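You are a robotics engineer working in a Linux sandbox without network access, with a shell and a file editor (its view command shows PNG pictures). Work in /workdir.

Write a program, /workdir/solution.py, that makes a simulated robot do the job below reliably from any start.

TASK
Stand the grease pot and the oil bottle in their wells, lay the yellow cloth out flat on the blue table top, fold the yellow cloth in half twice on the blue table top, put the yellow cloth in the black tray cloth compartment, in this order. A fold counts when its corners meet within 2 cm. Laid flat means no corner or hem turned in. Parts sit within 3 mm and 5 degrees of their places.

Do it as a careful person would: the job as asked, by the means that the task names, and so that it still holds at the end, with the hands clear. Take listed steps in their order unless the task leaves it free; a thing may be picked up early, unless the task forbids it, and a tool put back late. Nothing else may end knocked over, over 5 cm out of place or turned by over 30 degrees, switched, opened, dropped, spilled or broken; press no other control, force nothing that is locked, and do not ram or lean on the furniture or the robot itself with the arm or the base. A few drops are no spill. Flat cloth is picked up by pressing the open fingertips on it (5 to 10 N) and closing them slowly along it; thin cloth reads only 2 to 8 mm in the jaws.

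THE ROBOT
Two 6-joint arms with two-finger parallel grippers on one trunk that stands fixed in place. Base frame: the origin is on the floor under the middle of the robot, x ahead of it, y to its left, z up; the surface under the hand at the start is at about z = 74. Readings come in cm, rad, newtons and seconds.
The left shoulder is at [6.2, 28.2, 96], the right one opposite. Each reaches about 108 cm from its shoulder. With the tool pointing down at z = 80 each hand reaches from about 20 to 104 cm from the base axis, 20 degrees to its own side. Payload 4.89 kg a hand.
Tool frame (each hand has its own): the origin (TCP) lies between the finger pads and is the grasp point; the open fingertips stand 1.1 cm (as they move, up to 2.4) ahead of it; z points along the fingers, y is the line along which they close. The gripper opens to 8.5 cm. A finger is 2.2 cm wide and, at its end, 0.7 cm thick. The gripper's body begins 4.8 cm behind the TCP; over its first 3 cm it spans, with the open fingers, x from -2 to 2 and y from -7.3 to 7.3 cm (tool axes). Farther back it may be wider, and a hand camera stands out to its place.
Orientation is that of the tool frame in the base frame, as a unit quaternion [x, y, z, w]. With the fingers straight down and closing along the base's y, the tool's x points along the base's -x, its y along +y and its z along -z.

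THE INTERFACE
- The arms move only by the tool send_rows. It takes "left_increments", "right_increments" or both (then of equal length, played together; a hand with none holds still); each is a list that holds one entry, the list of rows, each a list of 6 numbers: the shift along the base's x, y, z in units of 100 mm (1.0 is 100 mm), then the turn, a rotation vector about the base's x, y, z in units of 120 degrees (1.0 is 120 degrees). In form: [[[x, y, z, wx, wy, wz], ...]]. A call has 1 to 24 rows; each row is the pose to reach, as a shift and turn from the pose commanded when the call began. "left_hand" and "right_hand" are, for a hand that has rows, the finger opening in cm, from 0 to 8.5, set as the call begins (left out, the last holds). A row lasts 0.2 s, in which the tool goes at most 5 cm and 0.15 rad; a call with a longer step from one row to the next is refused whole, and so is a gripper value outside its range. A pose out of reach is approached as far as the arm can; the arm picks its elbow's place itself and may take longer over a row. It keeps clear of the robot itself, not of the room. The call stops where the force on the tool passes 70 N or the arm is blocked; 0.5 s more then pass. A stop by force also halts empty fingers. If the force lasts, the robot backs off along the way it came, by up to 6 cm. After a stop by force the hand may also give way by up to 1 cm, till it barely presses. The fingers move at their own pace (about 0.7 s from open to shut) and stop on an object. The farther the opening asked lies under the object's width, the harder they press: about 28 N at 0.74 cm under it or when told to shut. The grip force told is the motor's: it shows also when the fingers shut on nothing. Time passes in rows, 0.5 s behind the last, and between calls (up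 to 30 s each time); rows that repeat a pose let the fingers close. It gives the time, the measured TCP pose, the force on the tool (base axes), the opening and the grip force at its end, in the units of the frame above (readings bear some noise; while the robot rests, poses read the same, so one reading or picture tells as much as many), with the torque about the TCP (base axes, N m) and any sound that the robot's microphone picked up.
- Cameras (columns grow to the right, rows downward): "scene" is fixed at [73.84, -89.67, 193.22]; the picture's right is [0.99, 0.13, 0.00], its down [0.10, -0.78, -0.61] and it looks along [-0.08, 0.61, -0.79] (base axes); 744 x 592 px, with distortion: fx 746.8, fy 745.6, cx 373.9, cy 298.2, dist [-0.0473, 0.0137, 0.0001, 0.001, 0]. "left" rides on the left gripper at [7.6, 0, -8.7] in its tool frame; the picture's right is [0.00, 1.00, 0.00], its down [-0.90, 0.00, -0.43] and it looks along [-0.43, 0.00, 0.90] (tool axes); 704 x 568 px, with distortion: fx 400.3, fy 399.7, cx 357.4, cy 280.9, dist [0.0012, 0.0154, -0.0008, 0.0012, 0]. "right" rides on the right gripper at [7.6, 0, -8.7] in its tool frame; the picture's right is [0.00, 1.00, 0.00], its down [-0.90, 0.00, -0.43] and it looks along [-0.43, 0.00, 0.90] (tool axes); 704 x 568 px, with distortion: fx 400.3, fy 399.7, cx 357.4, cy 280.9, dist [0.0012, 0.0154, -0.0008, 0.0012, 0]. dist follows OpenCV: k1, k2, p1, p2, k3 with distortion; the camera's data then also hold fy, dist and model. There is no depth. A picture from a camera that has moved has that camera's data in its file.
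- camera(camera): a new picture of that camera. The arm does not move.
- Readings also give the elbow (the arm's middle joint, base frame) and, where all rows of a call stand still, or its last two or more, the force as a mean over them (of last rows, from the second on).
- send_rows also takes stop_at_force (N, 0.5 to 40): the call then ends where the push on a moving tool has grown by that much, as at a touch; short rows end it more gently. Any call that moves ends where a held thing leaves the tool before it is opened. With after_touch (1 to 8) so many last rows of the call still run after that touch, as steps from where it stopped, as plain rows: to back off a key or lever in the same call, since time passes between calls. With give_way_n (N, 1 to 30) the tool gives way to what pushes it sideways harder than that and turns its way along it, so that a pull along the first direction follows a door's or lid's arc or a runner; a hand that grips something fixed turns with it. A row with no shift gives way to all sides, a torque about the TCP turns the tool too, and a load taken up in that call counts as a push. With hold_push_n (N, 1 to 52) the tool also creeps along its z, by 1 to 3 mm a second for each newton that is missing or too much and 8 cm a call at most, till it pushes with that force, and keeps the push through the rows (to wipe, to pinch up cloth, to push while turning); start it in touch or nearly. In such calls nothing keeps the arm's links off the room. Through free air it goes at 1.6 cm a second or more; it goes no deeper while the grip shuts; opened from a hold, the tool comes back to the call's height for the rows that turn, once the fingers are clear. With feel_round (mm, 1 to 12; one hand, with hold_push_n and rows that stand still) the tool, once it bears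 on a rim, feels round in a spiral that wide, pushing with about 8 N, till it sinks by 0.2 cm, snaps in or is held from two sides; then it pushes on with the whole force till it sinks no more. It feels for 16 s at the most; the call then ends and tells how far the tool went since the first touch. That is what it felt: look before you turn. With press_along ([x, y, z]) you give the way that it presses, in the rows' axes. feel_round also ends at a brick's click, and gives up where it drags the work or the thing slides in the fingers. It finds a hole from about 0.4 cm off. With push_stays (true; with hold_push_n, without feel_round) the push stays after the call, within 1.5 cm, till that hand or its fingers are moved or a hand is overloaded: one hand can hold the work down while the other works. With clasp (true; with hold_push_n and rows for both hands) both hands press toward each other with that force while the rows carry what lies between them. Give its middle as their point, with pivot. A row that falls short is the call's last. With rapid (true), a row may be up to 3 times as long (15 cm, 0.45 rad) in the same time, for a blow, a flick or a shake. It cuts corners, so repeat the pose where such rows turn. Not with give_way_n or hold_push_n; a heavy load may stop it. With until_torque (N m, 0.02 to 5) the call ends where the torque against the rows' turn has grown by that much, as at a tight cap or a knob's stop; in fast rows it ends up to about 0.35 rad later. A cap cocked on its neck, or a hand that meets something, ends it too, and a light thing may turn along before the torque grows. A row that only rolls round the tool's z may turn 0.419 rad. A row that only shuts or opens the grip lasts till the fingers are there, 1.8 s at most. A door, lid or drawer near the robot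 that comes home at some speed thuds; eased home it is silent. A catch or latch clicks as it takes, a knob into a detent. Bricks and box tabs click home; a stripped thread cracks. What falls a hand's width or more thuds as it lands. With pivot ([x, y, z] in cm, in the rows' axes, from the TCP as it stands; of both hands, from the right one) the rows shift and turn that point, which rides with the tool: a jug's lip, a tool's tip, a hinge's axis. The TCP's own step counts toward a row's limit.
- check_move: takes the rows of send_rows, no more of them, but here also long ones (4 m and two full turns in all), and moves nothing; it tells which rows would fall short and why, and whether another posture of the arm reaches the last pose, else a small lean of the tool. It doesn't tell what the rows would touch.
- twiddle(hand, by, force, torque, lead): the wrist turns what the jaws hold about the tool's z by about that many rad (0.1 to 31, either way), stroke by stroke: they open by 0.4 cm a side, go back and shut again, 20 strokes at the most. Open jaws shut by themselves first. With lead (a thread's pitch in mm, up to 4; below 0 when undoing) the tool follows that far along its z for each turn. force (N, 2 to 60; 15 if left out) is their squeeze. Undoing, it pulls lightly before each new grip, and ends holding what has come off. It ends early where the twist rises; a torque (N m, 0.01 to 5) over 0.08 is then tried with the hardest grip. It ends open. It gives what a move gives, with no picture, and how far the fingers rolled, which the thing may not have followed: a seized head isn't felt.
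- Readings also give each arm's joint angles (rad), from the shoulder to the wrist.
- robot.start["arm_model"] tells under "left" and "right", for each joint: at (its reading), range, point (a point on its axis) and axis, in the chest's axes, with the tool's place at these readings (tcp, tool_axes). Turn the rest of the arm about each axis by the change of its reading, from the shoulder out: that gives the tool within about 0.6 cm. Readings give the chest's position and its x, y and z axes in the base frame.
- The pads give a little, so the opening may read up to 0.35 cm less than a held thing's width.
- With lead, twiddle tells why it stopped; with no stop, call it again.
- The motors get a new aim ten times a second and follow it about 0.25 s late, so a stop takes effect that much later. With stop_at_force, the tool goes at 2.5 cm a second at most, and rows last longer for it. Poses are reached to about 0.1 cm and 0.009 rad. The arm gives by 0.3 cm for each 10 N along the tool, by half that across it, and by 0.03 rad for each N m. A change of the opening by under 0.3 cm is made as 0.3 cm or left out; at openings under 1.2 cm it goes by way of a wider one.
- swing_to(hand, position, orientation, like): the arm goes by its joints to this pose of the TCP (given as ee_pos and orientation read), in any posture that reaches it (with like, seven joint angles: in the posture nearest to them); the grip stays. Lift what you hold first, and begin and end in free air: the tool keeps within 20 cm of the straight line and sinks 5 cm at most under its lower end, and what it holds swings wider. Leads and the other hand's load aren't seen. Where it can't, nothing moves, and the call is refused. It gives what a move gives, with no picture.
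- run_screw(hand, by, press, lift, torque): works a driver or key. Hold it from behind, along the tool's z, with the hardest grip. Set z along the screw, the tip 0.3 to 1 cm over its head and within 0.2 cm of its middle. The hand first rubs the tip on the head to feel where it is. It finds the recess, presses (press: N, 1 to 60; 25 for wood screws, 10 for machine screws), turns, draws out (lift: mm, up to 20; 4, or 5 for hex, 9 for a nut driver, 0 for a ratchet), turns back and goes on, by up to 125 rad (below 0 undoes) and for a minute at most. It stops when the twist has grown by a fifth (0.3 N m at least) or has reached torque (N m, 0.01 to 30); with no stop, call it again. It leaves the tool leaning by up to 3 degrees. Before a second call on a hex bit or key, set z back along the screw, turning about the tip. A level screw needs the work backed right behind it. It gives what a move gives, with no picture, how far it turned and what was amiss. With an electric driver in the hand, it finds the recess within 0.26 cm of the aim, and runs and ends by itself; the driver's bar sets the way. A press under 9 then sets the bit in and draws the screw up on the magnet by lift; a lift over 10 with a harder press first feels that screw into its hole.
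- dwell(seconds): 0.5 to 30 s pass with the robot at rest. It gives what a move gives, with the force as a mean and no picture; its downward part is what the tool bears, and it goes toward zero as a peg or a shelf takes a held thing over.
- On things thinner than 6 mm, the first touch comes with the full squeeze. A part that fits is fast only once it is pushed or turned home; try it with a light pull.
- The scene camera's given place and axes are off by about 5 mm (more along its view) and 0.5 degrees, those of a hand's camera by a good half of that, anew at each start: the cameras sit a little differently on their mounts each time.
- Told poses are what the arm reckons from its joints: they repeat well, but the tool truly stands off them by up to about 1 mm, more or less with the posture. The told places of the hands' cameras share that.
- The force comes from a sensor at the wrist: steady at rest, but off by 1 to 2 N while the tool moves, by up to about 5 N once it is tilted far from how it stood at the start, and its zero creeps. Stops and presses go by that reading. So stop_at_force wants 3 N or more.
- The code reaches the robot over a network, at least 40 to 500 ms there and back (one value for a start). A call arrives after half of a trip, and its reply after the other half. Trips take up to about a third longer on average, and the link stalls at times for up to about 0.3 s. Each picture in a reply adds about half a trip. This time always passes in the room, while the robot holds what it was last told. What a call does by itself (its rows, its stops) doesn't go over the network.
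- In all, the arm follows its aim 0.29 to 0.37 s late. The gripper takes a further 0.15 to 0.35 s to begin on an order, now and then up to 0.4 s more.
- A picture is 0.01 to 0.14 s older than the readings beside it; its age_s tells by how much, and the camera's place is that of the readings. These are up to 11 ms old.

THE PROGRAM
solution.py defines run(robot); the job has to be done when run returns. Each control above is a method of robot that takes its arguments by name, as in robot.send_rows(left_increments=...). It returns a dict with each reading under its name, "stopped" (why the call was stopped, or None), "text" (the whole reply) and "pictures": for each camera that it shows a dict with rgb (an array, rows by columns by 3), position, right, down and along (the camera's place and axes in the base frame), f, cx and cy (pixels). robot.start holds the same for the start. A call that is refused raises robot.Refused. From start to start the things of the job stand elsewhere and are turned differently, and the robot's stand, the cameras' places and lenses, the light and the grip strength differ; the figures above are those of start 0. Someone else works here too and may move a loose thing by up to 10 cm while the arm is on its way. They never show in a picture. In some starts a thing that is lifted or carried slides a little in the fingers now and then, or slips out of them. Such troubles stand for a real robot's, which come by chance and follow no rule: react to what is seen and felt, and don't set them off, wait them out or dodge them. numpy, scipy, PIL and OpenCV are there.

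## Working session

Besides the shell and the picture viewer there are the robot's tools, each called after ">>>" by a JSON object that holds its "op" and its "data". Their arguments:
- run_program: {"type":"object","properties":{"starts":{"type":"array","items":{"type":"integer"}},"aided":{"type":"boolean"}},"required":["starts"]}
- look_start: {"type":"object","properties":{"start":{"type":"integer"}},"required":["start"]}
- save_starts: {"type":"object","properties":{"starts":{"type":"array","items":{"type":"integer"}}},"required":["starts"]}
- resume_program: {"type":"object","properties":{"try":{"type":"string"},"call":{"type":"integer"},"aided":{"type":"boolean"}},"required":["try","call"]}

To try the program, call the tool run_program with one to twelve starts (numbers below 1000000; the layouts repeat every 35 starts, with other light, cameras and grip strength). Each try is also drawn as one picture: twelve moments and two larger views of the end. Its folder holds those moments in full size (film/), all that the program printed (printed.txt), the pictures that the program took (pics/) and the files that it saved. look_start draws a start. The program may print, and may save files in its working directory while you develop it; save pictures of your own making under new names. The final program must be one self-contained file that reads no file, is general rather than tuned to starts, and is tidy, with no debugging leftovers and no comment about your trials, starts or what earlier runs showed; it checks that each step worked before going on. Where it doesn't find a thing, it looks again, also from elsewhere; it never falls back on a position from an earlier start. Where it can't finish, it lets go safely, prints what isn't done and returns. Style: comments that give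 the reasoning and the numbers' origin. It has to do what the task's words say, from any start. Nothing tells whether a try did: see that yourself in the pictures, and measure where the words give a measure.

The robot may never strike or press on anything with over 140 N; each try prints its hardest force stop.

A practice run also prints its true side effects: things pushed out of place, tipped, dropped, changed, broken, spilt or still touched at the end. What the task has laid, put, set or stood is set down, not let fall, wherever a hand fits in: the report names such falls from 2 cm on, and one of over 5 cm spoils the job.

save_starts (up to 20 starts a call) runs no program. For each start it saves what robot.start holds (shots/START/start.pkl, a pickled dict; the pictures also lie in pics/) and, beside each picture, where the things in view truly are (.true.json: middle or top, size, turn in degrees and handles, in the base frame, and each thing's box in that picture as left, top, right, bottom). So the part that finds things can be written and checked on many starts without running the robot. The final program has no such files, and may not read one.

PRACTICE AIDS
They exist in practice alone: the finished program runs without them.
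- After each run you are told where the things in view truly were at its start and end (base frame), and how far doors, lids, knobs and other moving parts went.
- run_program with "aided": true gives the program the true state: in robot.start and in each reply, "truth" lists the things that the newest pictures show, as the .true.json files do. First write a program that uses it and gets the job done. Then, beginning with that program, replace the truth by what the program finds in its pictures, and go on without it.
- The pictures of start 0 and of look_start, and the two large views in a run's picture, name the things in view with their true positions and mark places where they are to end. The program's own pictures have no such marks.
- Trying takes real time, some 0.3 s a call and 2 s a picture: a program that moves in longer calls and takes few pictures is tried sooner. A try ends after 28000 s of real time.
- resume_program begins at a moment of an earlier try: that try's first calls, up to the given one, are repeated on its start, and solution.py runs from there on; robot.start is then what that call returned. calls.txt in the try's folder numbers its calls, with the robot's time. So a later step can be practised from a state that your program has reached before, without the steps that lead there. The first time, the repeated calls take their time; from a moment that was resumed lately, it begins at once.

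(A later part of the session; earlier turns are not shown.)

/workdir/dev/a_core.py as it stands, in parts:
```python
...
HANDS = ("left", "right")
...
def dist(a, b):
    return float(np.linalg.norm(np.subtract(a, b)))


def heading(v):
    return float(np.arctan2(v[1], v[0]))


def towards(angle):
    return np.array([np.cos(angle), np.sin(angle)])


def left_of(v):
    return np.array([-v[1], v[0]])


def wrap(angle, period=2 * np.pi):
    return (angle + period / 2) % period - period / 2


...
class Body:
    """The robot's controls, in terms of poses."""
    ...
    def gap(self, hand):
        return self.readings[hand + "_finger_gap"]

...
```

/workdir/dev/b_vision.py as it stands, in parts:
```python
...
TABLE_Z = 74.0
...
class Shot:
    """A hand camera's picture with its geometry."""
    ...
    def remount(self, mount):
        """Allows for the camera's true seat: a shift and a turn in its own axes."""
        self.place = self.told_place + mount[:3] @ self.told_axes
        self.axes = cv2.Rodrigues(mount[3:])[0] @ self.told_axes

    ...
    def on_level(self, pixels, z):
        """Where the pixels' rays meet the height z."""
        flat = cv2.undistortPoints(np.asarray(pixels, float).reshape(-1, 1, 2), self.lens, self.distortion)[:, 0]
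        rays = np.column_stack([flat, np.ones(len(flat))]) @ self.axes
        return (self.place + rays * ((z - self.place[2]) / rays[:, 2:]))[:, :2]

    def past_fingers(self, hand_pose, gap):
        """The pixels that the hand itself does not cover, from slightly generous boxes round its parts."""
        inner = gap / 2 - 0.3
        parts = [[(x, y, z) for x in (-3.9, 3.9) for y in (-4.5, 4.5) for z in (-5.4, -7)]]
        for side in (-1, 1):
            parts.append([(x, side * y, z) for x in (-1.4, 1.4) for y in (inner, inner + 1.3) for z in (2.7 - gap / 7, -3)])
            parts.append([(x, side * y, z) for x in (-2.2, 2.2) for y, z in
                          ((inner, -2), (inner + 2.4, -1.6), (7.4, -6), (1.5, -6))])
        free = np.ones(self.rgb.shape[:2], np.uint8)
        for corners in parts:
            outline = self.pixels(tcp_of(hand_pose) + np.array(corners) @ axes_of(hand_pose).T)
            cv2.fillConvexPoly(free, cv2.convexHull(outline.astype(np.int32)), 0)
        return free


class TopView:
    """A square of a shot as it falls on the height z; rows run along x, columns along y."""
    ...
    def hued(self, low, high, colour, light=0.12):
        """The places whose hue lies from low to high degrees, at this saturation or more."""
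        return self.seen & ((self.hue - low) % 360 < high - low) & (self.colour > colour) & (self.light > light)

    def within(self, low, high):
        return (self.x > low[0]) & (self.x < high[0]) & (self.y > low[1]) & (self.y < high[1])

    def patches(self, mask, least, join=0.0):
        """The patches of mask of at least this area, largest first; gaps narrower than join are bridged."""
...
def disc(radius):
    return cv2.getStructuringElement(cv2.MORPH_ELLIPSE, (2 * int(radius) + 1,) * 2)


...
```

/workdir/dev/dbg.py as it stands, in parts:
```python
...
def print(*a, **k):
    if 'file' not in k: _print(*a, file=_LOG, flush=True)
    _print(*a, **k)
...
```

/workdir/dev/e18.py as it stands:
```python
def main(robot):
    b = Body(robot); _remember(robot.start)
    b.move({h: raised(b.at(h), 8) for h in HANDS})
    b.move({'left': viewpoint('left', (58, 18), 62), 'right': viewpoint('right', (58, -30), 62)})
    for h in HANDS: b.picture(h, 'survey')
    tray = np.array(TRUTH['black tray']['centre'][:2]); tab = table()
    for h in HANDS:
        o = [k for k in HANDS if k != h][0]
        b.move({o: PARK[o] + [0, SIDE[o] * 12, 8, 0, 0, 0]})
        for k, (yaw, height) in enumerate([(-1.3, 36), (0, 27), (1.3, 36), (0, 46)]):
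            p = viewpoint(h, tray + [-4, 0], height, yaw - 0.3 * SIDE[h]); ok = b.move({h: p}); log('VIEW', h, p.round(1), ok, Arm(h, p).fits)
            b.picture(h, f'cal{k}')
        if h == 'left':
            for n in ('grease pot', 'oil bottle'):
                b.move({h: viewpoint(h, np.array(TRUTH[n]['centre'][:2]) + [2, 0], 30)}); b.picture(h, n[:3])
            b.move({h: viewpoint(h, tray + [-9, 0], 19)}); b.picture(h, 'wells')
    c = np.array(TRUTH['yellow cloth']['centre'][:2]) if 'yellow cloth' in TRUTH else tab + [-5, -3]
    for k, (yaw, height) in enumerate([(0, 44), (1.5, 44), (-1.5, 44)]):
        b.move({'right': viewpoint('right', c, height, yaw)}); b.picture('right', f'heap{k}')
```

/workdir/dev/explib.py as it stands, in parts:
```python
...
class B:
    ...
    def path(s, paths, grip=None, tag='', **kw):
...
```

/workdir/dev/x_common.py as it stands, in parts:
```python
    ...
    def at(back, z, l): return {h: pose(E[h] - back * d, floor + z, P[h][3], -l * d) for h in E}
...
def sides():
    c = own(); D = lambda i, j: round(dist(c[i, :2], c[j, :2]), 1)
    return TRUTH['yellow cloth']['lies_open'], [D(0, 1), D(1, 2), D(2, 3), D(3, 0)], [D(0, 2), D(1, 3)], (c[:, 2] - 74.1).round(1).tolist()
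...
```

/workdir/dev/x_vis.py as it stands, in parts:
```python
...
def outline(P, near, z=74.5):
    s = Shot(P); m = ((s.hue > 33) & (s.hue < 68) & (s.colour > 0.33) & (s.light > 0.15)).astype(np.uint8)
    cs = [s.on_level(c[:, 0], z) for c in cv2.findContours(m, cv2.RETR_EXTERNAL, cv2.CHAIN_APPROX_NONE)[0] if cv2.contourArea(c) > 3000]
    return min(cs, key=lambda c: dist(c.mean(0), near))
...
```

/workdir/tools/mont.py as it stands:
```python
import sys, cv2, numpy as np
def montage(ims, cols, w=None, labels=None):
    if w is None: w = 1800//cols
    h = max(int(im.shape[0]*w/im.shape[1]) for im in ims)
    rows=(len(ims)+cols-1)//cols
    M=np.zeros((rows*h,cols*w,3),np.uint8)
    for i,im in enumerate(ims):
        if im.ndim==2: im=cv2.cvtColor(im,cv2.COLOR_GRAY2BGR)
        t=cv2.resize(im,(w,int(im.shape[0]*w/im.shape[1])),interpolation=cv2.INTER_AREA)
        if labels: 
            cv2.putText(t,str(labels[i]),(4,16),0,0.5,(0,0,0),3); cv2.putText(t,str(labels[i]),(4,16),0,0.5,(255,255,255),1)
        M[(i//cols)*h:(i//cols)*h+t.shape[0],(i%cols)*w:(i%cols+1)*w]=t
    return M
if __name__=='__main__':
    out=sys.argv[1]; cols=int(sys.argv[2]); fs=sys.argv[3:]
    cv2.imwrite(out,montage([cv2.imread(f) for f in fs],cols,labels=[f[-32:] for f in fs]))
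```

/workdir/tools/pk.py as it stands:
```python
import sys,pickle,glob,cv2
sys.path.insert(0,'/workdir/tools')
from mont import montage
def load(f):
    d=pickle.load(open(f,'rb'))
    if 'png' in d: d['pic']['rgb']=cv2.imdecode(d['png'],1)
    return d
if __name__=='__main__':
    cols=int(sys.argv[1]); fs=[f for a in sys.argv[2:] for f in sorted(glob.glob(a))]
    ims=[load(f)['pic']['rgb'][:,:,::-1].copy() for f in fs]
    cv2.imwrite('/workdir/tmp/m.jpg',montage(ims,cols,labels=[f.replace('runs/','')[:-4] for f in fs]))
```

View /workdir/tmp/m.jpg

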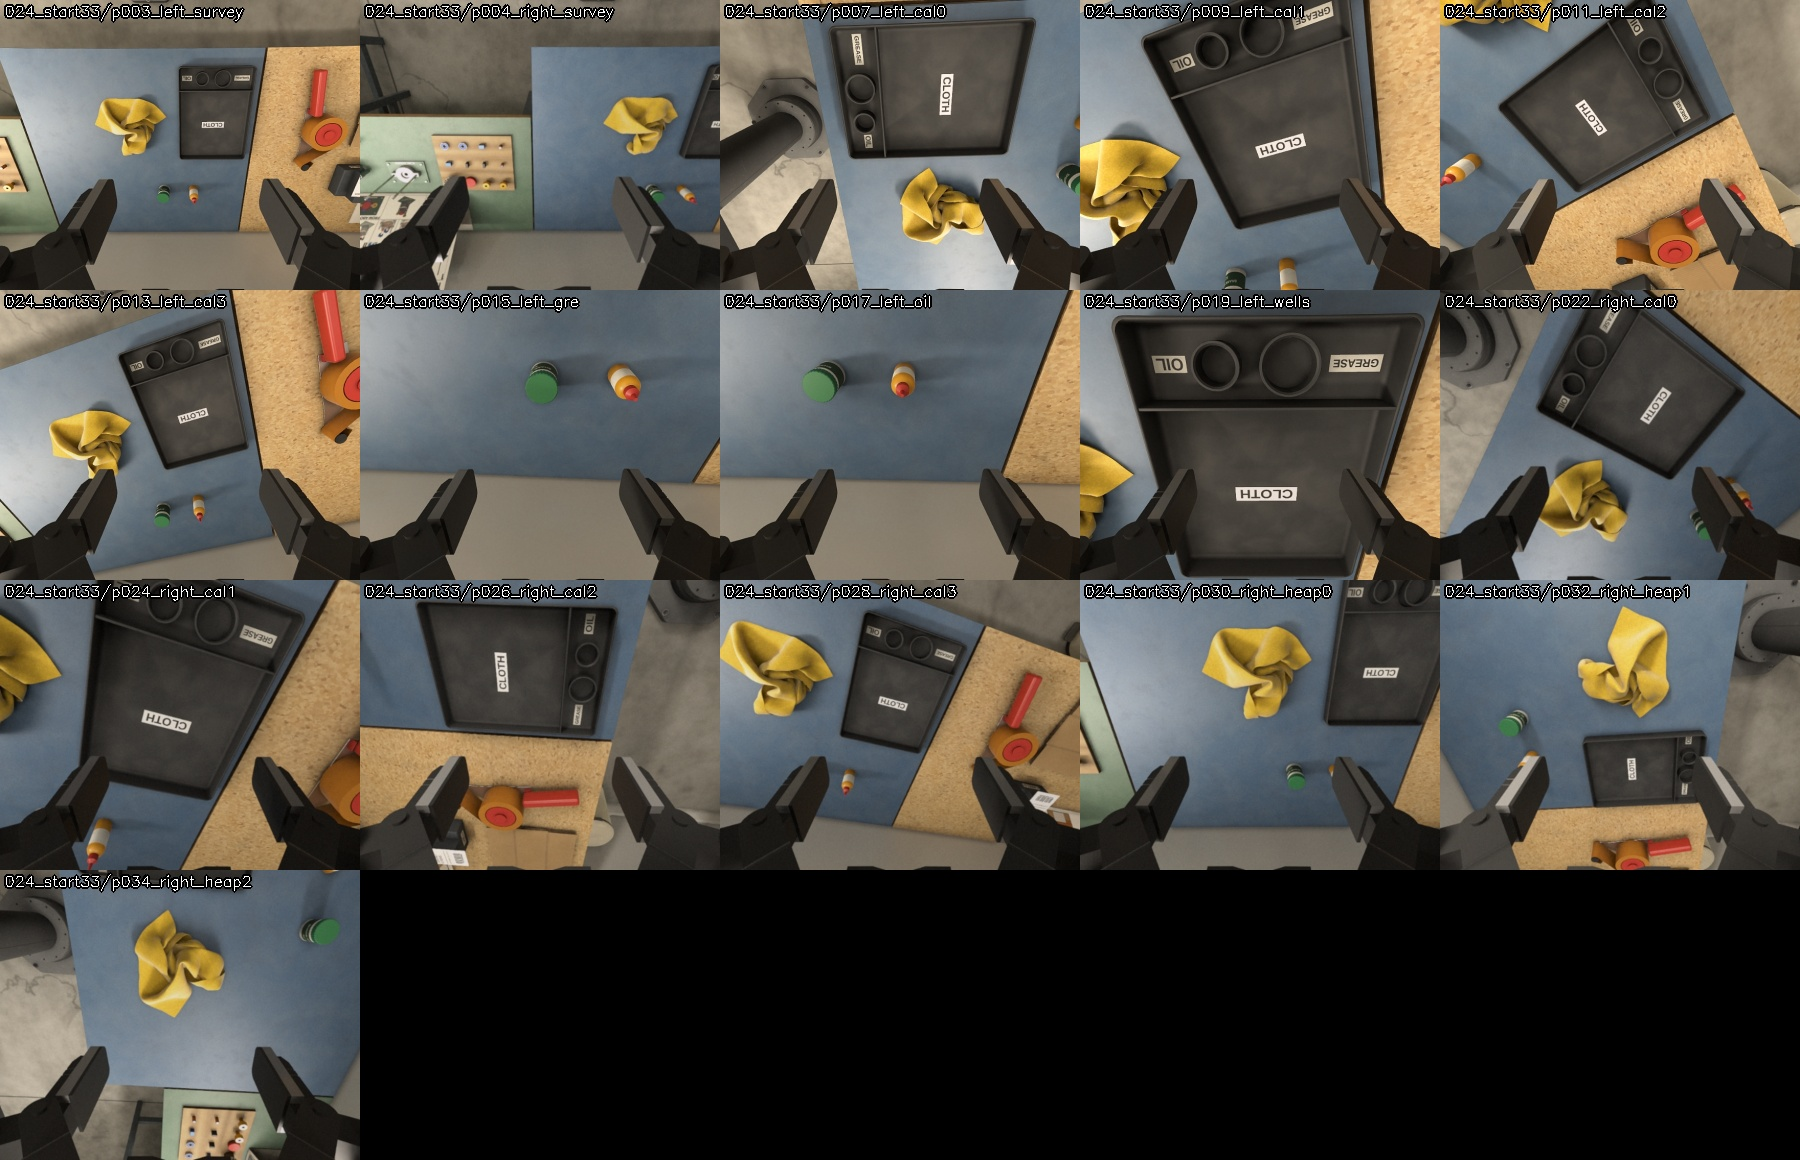

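```bash
cd /workdir; cat > tools/off.py <<'EOF'
"offline: the program's parts, and saved pictures as Shots"
import sys,glob,pickle,os
sys.path.insert(0,'/workdir/tools')
from pk import load
from mont import montage
for _f in ('a_core','b_vision','c_bench','d_parts','e_cloth','f_fold'):
    if os.path.exists(f'/workdir/dev/{_f}.py'): exec(compile(open(f'/workdir/dev/{_f}.py').read(),_f,'exec'))
np.set_printoptions(precision=2,suppress=True,linewidth=200)
class _R: pass
def shot(f,mount=None):
    d=load(f); r=_R(); r.start=d['reply']; b=Body(r); h='left' if '_left_' in os.path.basename(f) else 'right'
    s=Shot(d['pic'],b.at(h),b.gap(h),np.array(d.get('mount',np.zeros(6))) if mount is None else mount); s.hand=h; s.file=f; s.pose=b.at(h)
    s.truth={t['name']:t for t in d.get('truth') or []}
    return s
def shots(g): return [shot(f) for f in sorted(glob.glob(g))]
def runs(n): return sorted(glob.glob(f'/workdir/runs/{n}_*'),key=lambda d:int(d.split('start')[-1].split('_')[0]))
def img(v): return (np.clip(v.rgb[:,:,::-1],0,1)*255*np.where(v.seen,1,0.4)[...,None]).astype(np.uint8).copy()
def px(v,xy): return tuple(int(round(t)) for t in ((np.asarray(xy)[:2]-v.origin)*v.scale)[::-1])
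def show(ims,cols,w=None,labels=None): cv2.imwrite('/workdir/tmp/m.jpg',montage(ims,cols,labels=labels or ['']*len(ims),**({'w':w} if w else {})))
EOF
cat > tmp/c.py <<'EOF'
exec(open('tools/off.py').read())
def labels(s, near):
    v=TopView(s,near,44,74.4,16)
    dark=v.patches(v.seen&(v.colour<0.3),150)
    base=np.median(v.light[v.seen&(np.hypot(v.x-near[0],v.y-near[1])<9)])
    out=[]
    for p in v.patches(v.seen&(v.colour<0.25)&(v.light>base*1.6),1.5,0.3):
        out.append(p)
    return v,out,base
ims=[]
for d in runs('024'):
    S=shots(d+'/p*cal*.pkl')+shots(d+'/p*wells.pkl'); T={}
    for s in S: T.update(s.truth)
    tr=np.array(T['black tray']['centre'][:2])
    for s in S:
        v,L,base=labels(s,tr)
        if d.endswith(('33','t0')): print(s.file[-20:],round(base,2),[( (p.middle-tr).round(2).tolist(),round(p.length,2),round(p.width,2)) for p in L if p.length<9])
        if d.endswith('33'):
            im=img(v)
            for p in L: cv2.polylines(im,[np.array([px(v,q) for q in p.box])],True,(0,0,255))
            ims.append(im)
s=S[-1]; im=s.rgb[:,:,::-1].copy(); im[s.free==0,2]=160; ims.append(im)
show(ims,5)
EOF
python3 tmp/c.py
```

```text
0/p007_left_cal0.pkl 0.32 [([-20.39, 11.62], 6.81, 4.5), ([3.3, 0.04], 7.06, 2.12), ([-10.92, 7.61], 4.38, 1.44), ([21.36, -3.75], 3.06, 1.62), ([-10.87, -8.02], 2.62, 1.31)]
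0/p009_left_cal1.pkl 0.31 [([3.09, 0.24], 7.06, 2.12), ([-11.1, 7.77], 4.31, 1.38), ([-5.94, 12.52], 7.31, 1.06), ([-11.06, -7.94], 2.69, 1.38), ([0.2, 12.67], 5.06, 0.94)]
0/p011_left_cal2.pkl 0.29 [([2.88, 0.17], 7.06, 2.12), ([-11.34, 7.72], 4.44, 1.44), ([21.12, -2.52], 3.31, 1.94), ([-11.25, -7.94], 2.62, 1.38), ([-6.37, 12.65], 8.31, 0.47)]
0/p013_left_cal3.pkl 0.32 [([3.17, 0.33], 7.12, 2.19), ([-21.47, -19.01], 7.12, 1.44), ([-11.08, 7.9], 4.38, 1.44), ([20.84, -20.48], 3.12, 2.62), ([-19.48, 8.23], 5.41, 1.6), ([-17.76, -5.33], 3.1, 2.53), ([17.03, -10.65], 3.33, 3.31), ([21.36, -3.15], 3.06, 1.56), ([-11.03, -7.61], 2.62, 1.38)]
/p022_right_cal0.pkl 0.35 [([2.94, -0.15], 7.12, 2.12), ([-11.34, 7.4], 4.38, 1.44)]
/p024_right_cal1.pkl 0.29 [([3.25, -0.22], 7.06, 2.12), ([-2.74, -20.69], 5.27, 5.14), ([-10.97, 7.28], 4.44, 1.44), ([21.6, -3.51], 2.94, 1.0), ([-10.9, -7.79], 1.62, 1.31)]
/p026_right_cal2.pkl 0.31 [([3.42, 0.03], 7.12, 2.19), ([-10.84, 7.56], 4.44, 1.56), ([21.29, -2.57], 3.38, 1.62)]
/p028_right_cal3.pkl 0.36 [([3.16, -0.26], 7.19, 2.19), ([-11.09, 7.31], 4.31, 1.44), ([21.28, -3.5], 2.94, 1.69)]
/p019_left_wells.pkl 0.27 [([2.97, 0.24], 7.0, 2.06), ([-11.19, 7.72], 4.31, 1.38), ([-11.18, -7.91], 2.75, 1.38)]
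3/p007_left_cal0.pkl 0.34 [([3.42, -0.2], 7.08, 2.11), ([-10.92, 7.39], 4.38, 1.44), ([-10.86, -8.3], 2.69, 1.38), ([18.74, 0.91], 2.5, 2.0)]
3/p009_left_cal1.pkl 0.3 [([3.41, 0.19], 7.12, 2.12), ([-10.94, 7.77], 4.38, 1.38), ([-10.9, -8.1], 2.75, 1.38)]
3/p011_left_cal2.pkl 0.3 [([3.07, 0.36], 7.12, 2.12), ([18.33, 10.81], 6.63, 4.71), ([-11.29, 7.95], 4.38, 1.44), ([-11.23, -7.61], 2.44, 1.38)]
3/p013_left_cal3.pkl 0.3 [([3.49, 0.15], 7.12, 2.12), ([-17.35, 10.14], 5.44, 1.99), ([-10.88, 7.76], 4.38, 1.44), ([-10.8, -7.85], 2.62, 1.31)]
/p022_right_cal0.pkl 0.25 [([19.16, 0.6], 8.38, 5.06), ([3.03, -0.09], 7.19, 2.19), ([-11.22, 7.61], 4.44, 1.44), ([-11.31, -7.6], 1.88, 1.38)]
/p024_right_cal1.pkl 0.23 [([3.19, -0.23], 7.19, 2.19), ([-16.91, 10.12], 7.66, 2.09), ([-11.04, 7.46], 4.38, 1.44), ([18.61, 11.66], 5.97, 2.34), ([-11.12, -7.91], 2.0, 1.38)]
/p026_right_cal2.pkl 0.25 [([3.45, -0.07], 7.19, 2.19), ([-10.81, 7.62], 4.44, 1.5), ([-10.9, -7.61], 1.69, 1.38)]
/p028_right_cal3.pkl 0.25 [([3.25, -0.27], 7.25, 2.25), ([-11.01, 7.44], 4.5, 1.56), ([19.55, 11.29], 3.0, 2.31), ([-11.03, -7.99], 2.62, 1.38)]
/p019_left_wells.pkl 0.28 [([3.36, 0.26], 7.12, 2.12), ([-11.09, 7.88], 4.38, 1.44), ([-11.04, -8.05], 2.75, 1.38)]
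```

View /workdir/tmp/m.jpg

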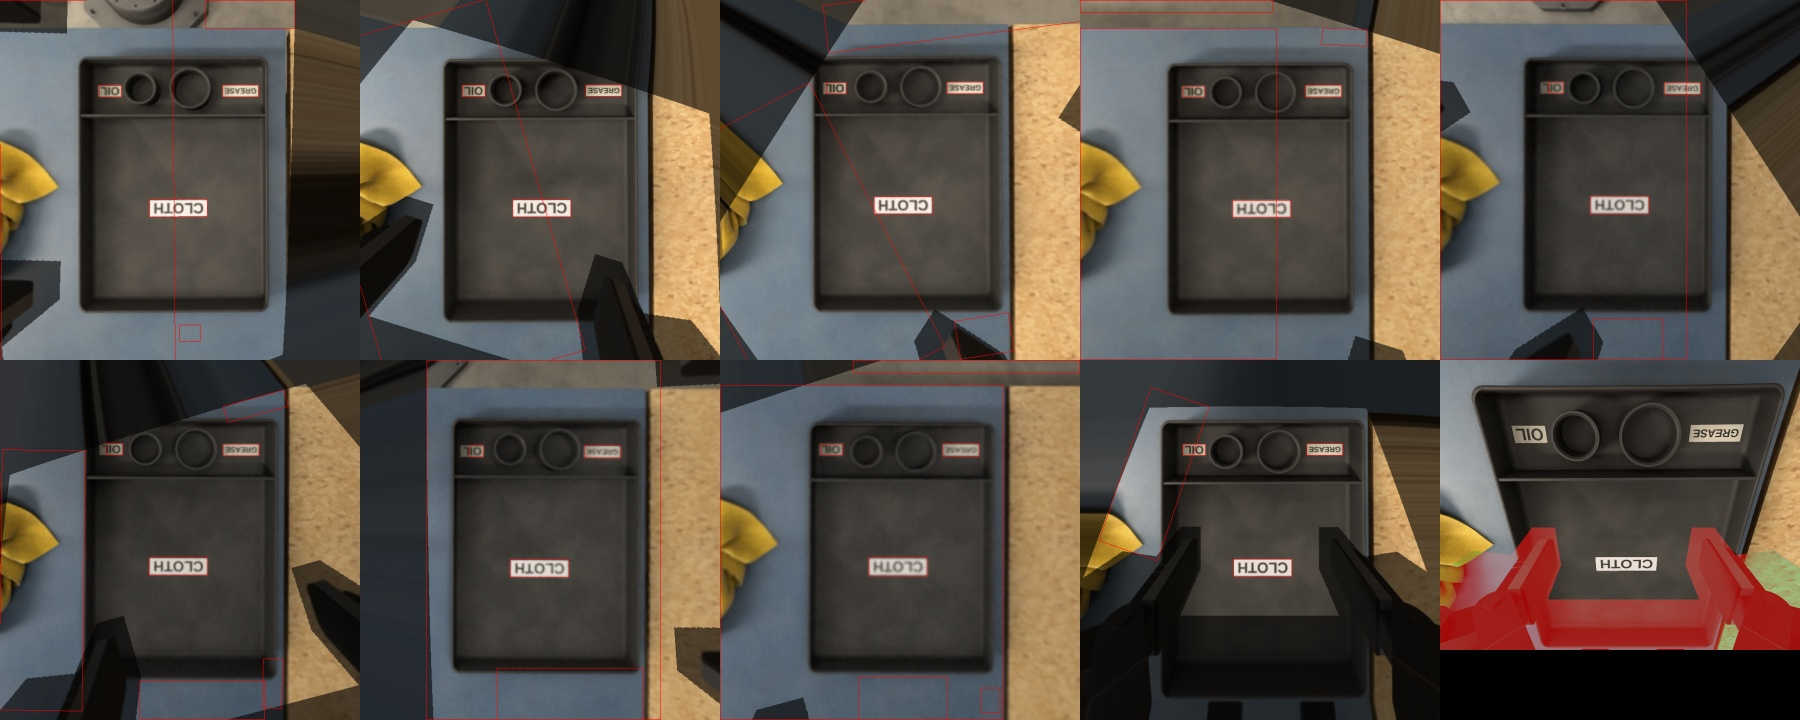

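```bash
cd /workdir; python3 - <<'EOF'
s=open('dev/b_vision.py').read()
s=s.replace("for z in (-5.4, -7)]]","for z in (-6.3, -8)]]").replace("for x in (-3.9, 3.9) for y in (-4.5, 4.5)","for x in (-3.8, 3.8) for y in (-4.5, 4.5)")
s=s.replace("for x in (-2.2, 2.2) for y, z in\n                          ((inner, -2), (inner + 2.4, -1.6), (7.4, -6), (1.5, -6))","for x in (-2.0, 2.0) for y, z in\n                          ((inner, -2.4), (inner + 2.2, -2.0), (7.2, -6), (2.0, -6))")
open('dev/b_vision.py','w').write(s)
EOF
cat > dev/c_bench.py <<'EOF'


# ---------------------------------------------------------------------------
# The bench: the blue top, the tray on it, and how the cameras truly sit.
# The tray's measures were taken from top views; x runs from its wells to its
# cloth compartment, and the origin is the middle of its CLOTH label.
# ---------------------------------------------------------------------------

TOP_SIZE = np.array([69.0, 72.4])
TRAY_FLOOR, TRAY_RIM = TABLE_Z + 0.4, TABLE_Z + 3.0
TRAY_LOW, TRAY_HIGH = np.array([-17.7, -10.75]), np.array([11.3, 10.75])
COMPARTMENT = np.array([21.6, 20.6])
LABEL_SIZES = {"CLOTH": (7.1, 2.1), "GREASE": (4.4, 1.4)}
GREASE_LABEL = np.array([-14.25, 7.55])


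def labels_in(shot, near, size):
    """The middles of the tray's CLOTH and GREASE labels, if the shot shows both in full."""
    view = TopView(shot, near, size, TRAY_FLOOR, 16)
    ground = cv2.morphologyEx(cv2.blur(view.light, (5, 5)), cv2.MORPH_OPEN, np.ones((53, 53), np.uint8))
    white = view.seen & (view.colour < 0.3) & (view.light > 1.6 * ground)
    slips = [p for p in view.patches(white, 3, join=0.3) if p.whole]
    like = [[p.box.mean(0) for p in slips if abs(p.length - length) < 0.35 and abs(p.width - width) < 0.3]
            for length, width in LABEL_SIZES.values()]
    for pair in itertools.product(*like):
        if abs(dist(*pair) - np.linalg.norm(GREASE_LABEL)) < 0.5:
            return np.array(pair)
    return None


def fit_mounts(sightings):
    """Each camera's true seat, and the labels' places, from (hand, shot, labels) taken from several sides.

    A seat is off by about 0.25 cm and 0.005 rad (robot data); an arm by 0.05 cm.
    """
    pixels = [shot.pixels(np.column_stack([labels, [TRAY_FLOOR] * 2])) for _, shot, labels in sightings]
    usual = np.tile([0.25] * 3 + [0.005] * 3, 2)

    def misfit(guess):
        mounts, errors = dict(zip(HANDS, (guess[:12] * usual).reshape(2, 6))), [guess[:12]]
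        for (hand, shot, _), seen in zip(sightings, pixels):
            shot.remount(mounts[hand])
            errors.append((shot.on_level(seen, TRAY_FLOOR).ravel() - guess[12:]) / 0.05)
        return np.concatenate(errors)

    best = least_squares(misfit, np.r_[np.zeros(12), sightings[0][2].ravel()], loss="soft_l1").x
    return dict(zip(HANDS, (best[:12] * usual).reshape(2, 6))), best[12:].reshape(2, 2), np.abs(misfit(best)[12:]).max() * 0.05


class Tray:
    def __init__(self, labels):
        self.origin = labels[0]
        self.turn = wrap(heading(labels[1] - labels[0]) - heading(GREASE_LABEL))
        self.axes = np.array([towards(self.turn), left_of(towards(self.turn))])

    def point(self, xy):
        return self.origin + np.asarray(xy) @ self.axes

    def clearance(self, xy):
        """How far outside the tray the points xy lie."""
        local = (np.asarray(xy) - self.origin) @ self.axes.T
        return np.max(np.maximum(TRAY_LOW - local, local - TRAY_HIGH), axis=-1)


def blue_top_in(shots):
    """The blue top's least and greatest x and y, and the middle of the dark tray on it; None if not all is seen."""
    views = [TopView(shot, (70, -10), 130, TABLE_Z, 4) for shot in shots]
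    view = views[0]
    blue = np.any([v.hued(185, 230, 0.15) for v in views], axis=0)
    tops = view.patches(cv2.morphologyEx(blue.astype(np.uint8), cv2.MORPH_OPEN, disc(2)), 1500)
    if not tops:
        return None
    low, high = tops[0].outline.min(0), tops[0].outline.max(0)
    if np.abs(high - low - TOP_SIZE).max() > 3:
        return None
    grey = np.any([v.seen & (v.colour < 0.25) & (v.light < 0.55) for v in views], axis=0) & ~blue & view.within(low, high)
    trays = view.patches(cv2.morphologyEx(grey.astype(np.uint8), cv2.MORPH_OPEN, disc(6)), 300)
    return (low, high, trays[0].middle) if trays else None
EOF
cat > tmp/c.py <<'EOF'
exec(open('tools/off.py').read())
import time
M={}
for d in runs('024'):
    V=shots(d+'/p*survey.pkl'); t=time.time(); r=blue_top_in(V); t1=time.time()-t
    S=shots(d+'/p*cal*.pkl'); T={}
    for s in S+V: T.update(s.truth)
    tr=np.array(T['black tray']['centre'][:2]); tb=tr+[16,-23.5]
    print(d[-3:], None if r is None else (r[0]-tb,r[1]-tb,r[2]-tr),end=' ')
    t=time.time(); sg=[(s.hand,s,labels_in(s,tr,44)) for s in S]; t2=time.time()-t
    print(''.join('x.'[l is not None] for _,_,l in sg),end=' ')
    sg=[x for x in sg if x[2] is not None]
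    m,L,res=fit_mounts(sg); M[d]=m,L
    print(L[0]-tr,L[1]-L[0],round(res,2),m['left'][:3],m['left'][3:]*57,round(t1,1),round(t2,1))
pickle.dump(M,open('tmp/mounts.pkl','wb'))
ims=[]
for d in runs('024')[:3]:
    m,L=M[d]
    s=shot(glob.glob(d+'/p*wells.pkl')[0],m['left']); v=TopView(s,L[0]+[-14.25,0],12,75.6,50); im=img(v); im=np.clip(im.astype(float)*2,0,255).astype(np.uint8); ims.append(im)
for d in runs('024')[:3]:
    s=shots(d+'/p*survey.pkl')[0]; im=s.rgb[:,:,::-1].copy(); im[s.free==0,2]=160; ims.append(im)
show(ims,3)
EOF
python3 tmp/c.py
```

```text
rt0 None .x...... [3.13 0.01] [-14.27   7.55] 0.09 [-0.03 -0.02  0.  ] [0.07 0.31 0.08] 0.1 0.3
rt1 None .xx..... [ 3.27 -0.06] [-14.35   7.69] 0.09 [ 0.6  -0.13  0.67] [ 0.3   0.15 -0.01] 0.0 0.3
rt6 None .x...... [ 3.1  -0.01] [-14.23   7.61] 0.09 [-0.18 -0.31  0.06] [ 0.35  0.15 -0.02] 0.0 0.4
rt7 (array([-35.55, -36.45]), array([34.2 , 36.55]), array([-0.72,  1.53])) .x...... [3.24 0.07] [-14.25   7.57] 0.1 [0.03 0.25 0.74] [ 0.23 -0.03  0.07] 0.0 0.4
t12 (array([-35.3 , -36.95]), array([34.45, 36.3 ]), array([0.34, 0.71])) .x...... [3.25 0.01] [-14.29   7.58] 0.13 [-0.1   0.17  0.15] [ 0.04 -0.14  0.1 ] 0.0 0.4
t13 (array([-35.05, -36.95]), array([34.95, 37.3 ]), array([0.92, 0.32])) .x...... [3.26 0.01] [-14.35   7.6 ] 0.17 [-0.14  0.14 -0.14] [-0.07 -0.17  0.04] 0.0 0.4
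t24 (array([-35.05, -36.7 ]), array([34.95, 36.3 ]), array([ 1.14, -0.4 ])) .x...... [3.26 0.01] [-14.3    7.61] 0.13 [ 0.24 -0.02  0.08] [ 0.22 -0.02  0.19] 0.0 0.4
t25 None ........ [3.23 0.01] [-14.34   7.68] 0.12 [ 0.36 -0.18 -0.11] [-0.22 -0.21 -0.  ] 0.0 0.4
t33 (array([-34.8, -37.2]), array([35.45, 36.8 ]), array([0.08, 1.34])) .x...... [ 3.2  -0.02] [-14.3    7.63] 0.07 [-0.22 -0.18 -0.02] [-0.05  0.11 -0.27] 0.0 0.4
```

View /workdir/tmp/m.jpg

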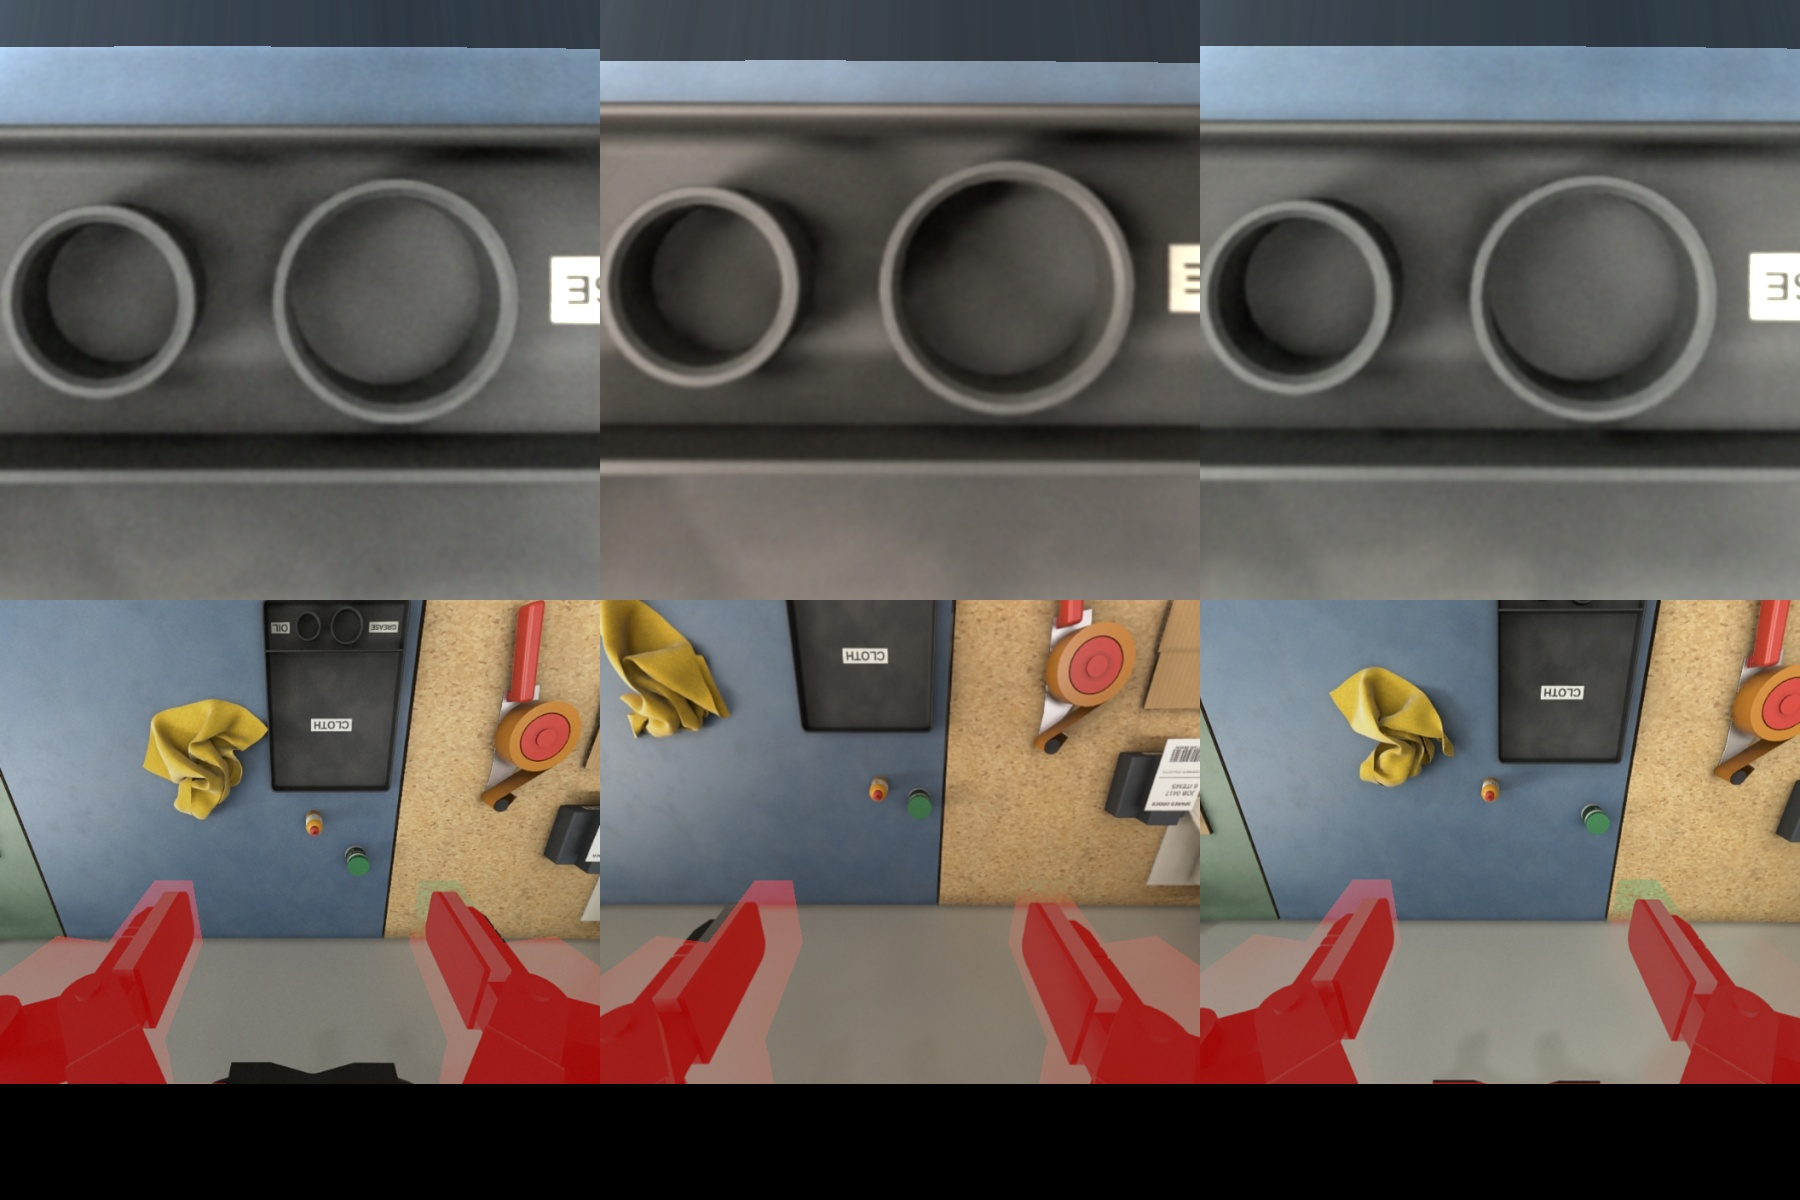

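```bash
cd /workdir; python3 - <<'EOF'
s=open('dev/b_vision.py').read()
s=s.replace("for z in (-6.3, -8)]]","for z in (-6.0, -8)]]").replace("for x in (-3.8, 3.8) for y in (-4.5, 4.5)","for x in (-3.9, 3.9) for y in (-4.5, 4.5)").replace("(inner, inner + 1.3)","(inner, inner + 1.8)").replace("2.7 - gap / 7","2.6 - gap / 7")
open('dev/b_vision.py','w').write(s)
s=open('dev/c_bench.py').read()
s=s.replace("[-14.25, 7.55]","[-14.3, 7.6]").replace("[0.25] * 3 + [0.005] * 3","[0.25, 0.25, 0.45, 0.005, 0.005, 0.005]")
open('dev/c_bench.py','w').write(s)
EOF
cat > tmp/c.py <<'EOF'
exec(open('tools/off.py').read())
from scipy.optimize import minimize
from scipy.ndimage import map_coordinates
M=pickle.load(open('tmp/mounts.pkl','rb')); ims=[]
a=np.linspace(0,6.28,80)
for d in runs('024'):
    m,L=M[d]
    S=[shot(f) for f in sorted(glob.glob(d+'/p*cal*.pkl')+glob.glob(d+'/p*wells.pkl'))]; D=[]
    for s in S:
        s.remount(m[s.hand]); l=labels_in(s,L[0]-[3,0],44)
        if l is not None: D.append((s,cv2.GaussianBlur(s.rgb.astype(np.float32).mean(2),(0,0),0.7),l[1]-L[1]))
    out=[]
    for c,r in (((-14.3,1.9),2.35),((-14.3,-4.0),1.8)):
        def f(q):
            t=0
            for s,g,off in D:
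                for dr,w in ((0,2),(-0.25,-1),(0.25,-1)):
                    P=np.c_[L[0,0]+off[0]+q[0]+(q[3]+dr)*np.cos(a),L[0,1]+off[1]+q[1]+(q[3]+dr)*np.sin(a),np.full(80,q[2])]
                    t-=w*np.minimum(map_coordinates(g,s.pixels(P).T[::-1],order=1),130).mean()
            return t
        best=min((minimize(f,[*c,z,r],method='Nelder-Mead',options=dict(initial_simplex=np.array([*c,z,r])+np.vstack([np.zeros(4),np.eye(4)*0.1]))) for z in (75.4,75.8,76.2)),key=lambda o:o.fun)
        out.append(best.x)
    res=[]
    for n,tag,z,hue in (('grease pot','gre',79.4,(95,165,0.35,0.3)),('oil bottle','oil',81,(340,372,0.5,0.2))):
        s=shot(glob.glob(d+f'/p*{tag}.pkl')[0],m['left']); c=np.array(s.truth[n]['centre'][:2])
        v=TopView(s,c,10,z,25); p=v.patches(v.hued(*hue),0.5,0.3)[0]; u=(c-s.place[:2])/(s.place[2]-z)
        res.append(f'{(p.middle-c).round(2)} slope {u.round(2)} {p.length:.1f}x{p.width:.1f}')
        im=img(v); cv2.polylines(im,[np.array([px(v,q) for q in p.outline])],True,(255,255,255)); cv2.circle(im,px(v,c),2,(0,0,0),-1); ims.append(im)
    print(d[-3:],*out,*res)
show(ims[0::2]+ims[1::2],9)
EOF
python3 tmp/c.py
```

```text
rt0 [-14.26   1.73  76.2    2.25] [-14.24  -4.06  76.14   1.75] [-0.11  0.05] slope [0.19 0.  ] 4.2x4.0 [-0.2   0.11] slope [ 0.2 -0. ] 1.4x1.4
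rt1 [-14.36   1.78  76.26   2.27] [-14.37  -4.05  76.34   1.76] [-0.17  0.11] slope [ 0.19 -0.03] 4.2x4.0 [-0.18  0.23] slope [ 0.2  -0.02] 1.5x1.4
rt6 [-14.24   1.78  76.2    2.24] [-14.24  -4.01  76.16   1.75] [-0.18 -0.05] slope [0.2  0.01] 4.1x4.0 [-0.25  0.03] slope [0.21 0.01] 1.4x1.4
rt7 [-14.25   1.75  76.23   2.25] [-14.24  -4.05  76.17   1.75] [-0.14  0.15] slope [ 0.41 -0.12] 4.1x4.0 [-0.14  0.07] slope [ 0.54 -0.08] 1.7x1.7
t12 [-14.27   1.72  76.33   2.25] [-14.26  -4.07  76.4    1.75] [-0.02 -0.03] slope [ 0.3  -0.02] 4.2x4.1 [0.06 0.01] slope [ 0.25 -0.01] 1.5x1.4
t13 [-14.33   1.73  76.3    2.25] [-14.31  -4.08  76.35   1.75] [ 0.03 -0.06] slope [0.17 0.01] 4.2x4.1 [ 0.08 -0.05] slope [ 0.38 -0.08] 1.6x1.4
t24 [-14.3    1.76  76.32   2.24] [-14.29  -4.02  76.3    1.75] [0.01 0.15] slope [ 0.29 -0.07] 4.2x4.0 [-0.11  0.27] slope [ 0.5  -0.22] 1.7x1.6
t25 [-14.35   1.79  76.27   2.26] [-14.36  -4.04  76.35   1.76] [-0.02  0.01] slope [ 0.33 -0.14] 4.1x4.0 [-0.02  0.04] slope [ 0.2  -0.01] 1.5x1.4
t33 [-14.3    1.76  76.28   2.25] [-14.3   -4.03  76.28   1.75] [-0.22  0.  ] slope [ 0.45 -0.08] 4.1x4.0 [-0.21 -0.02] slope [ 0.42 -0.04] 1.7x1.4
```

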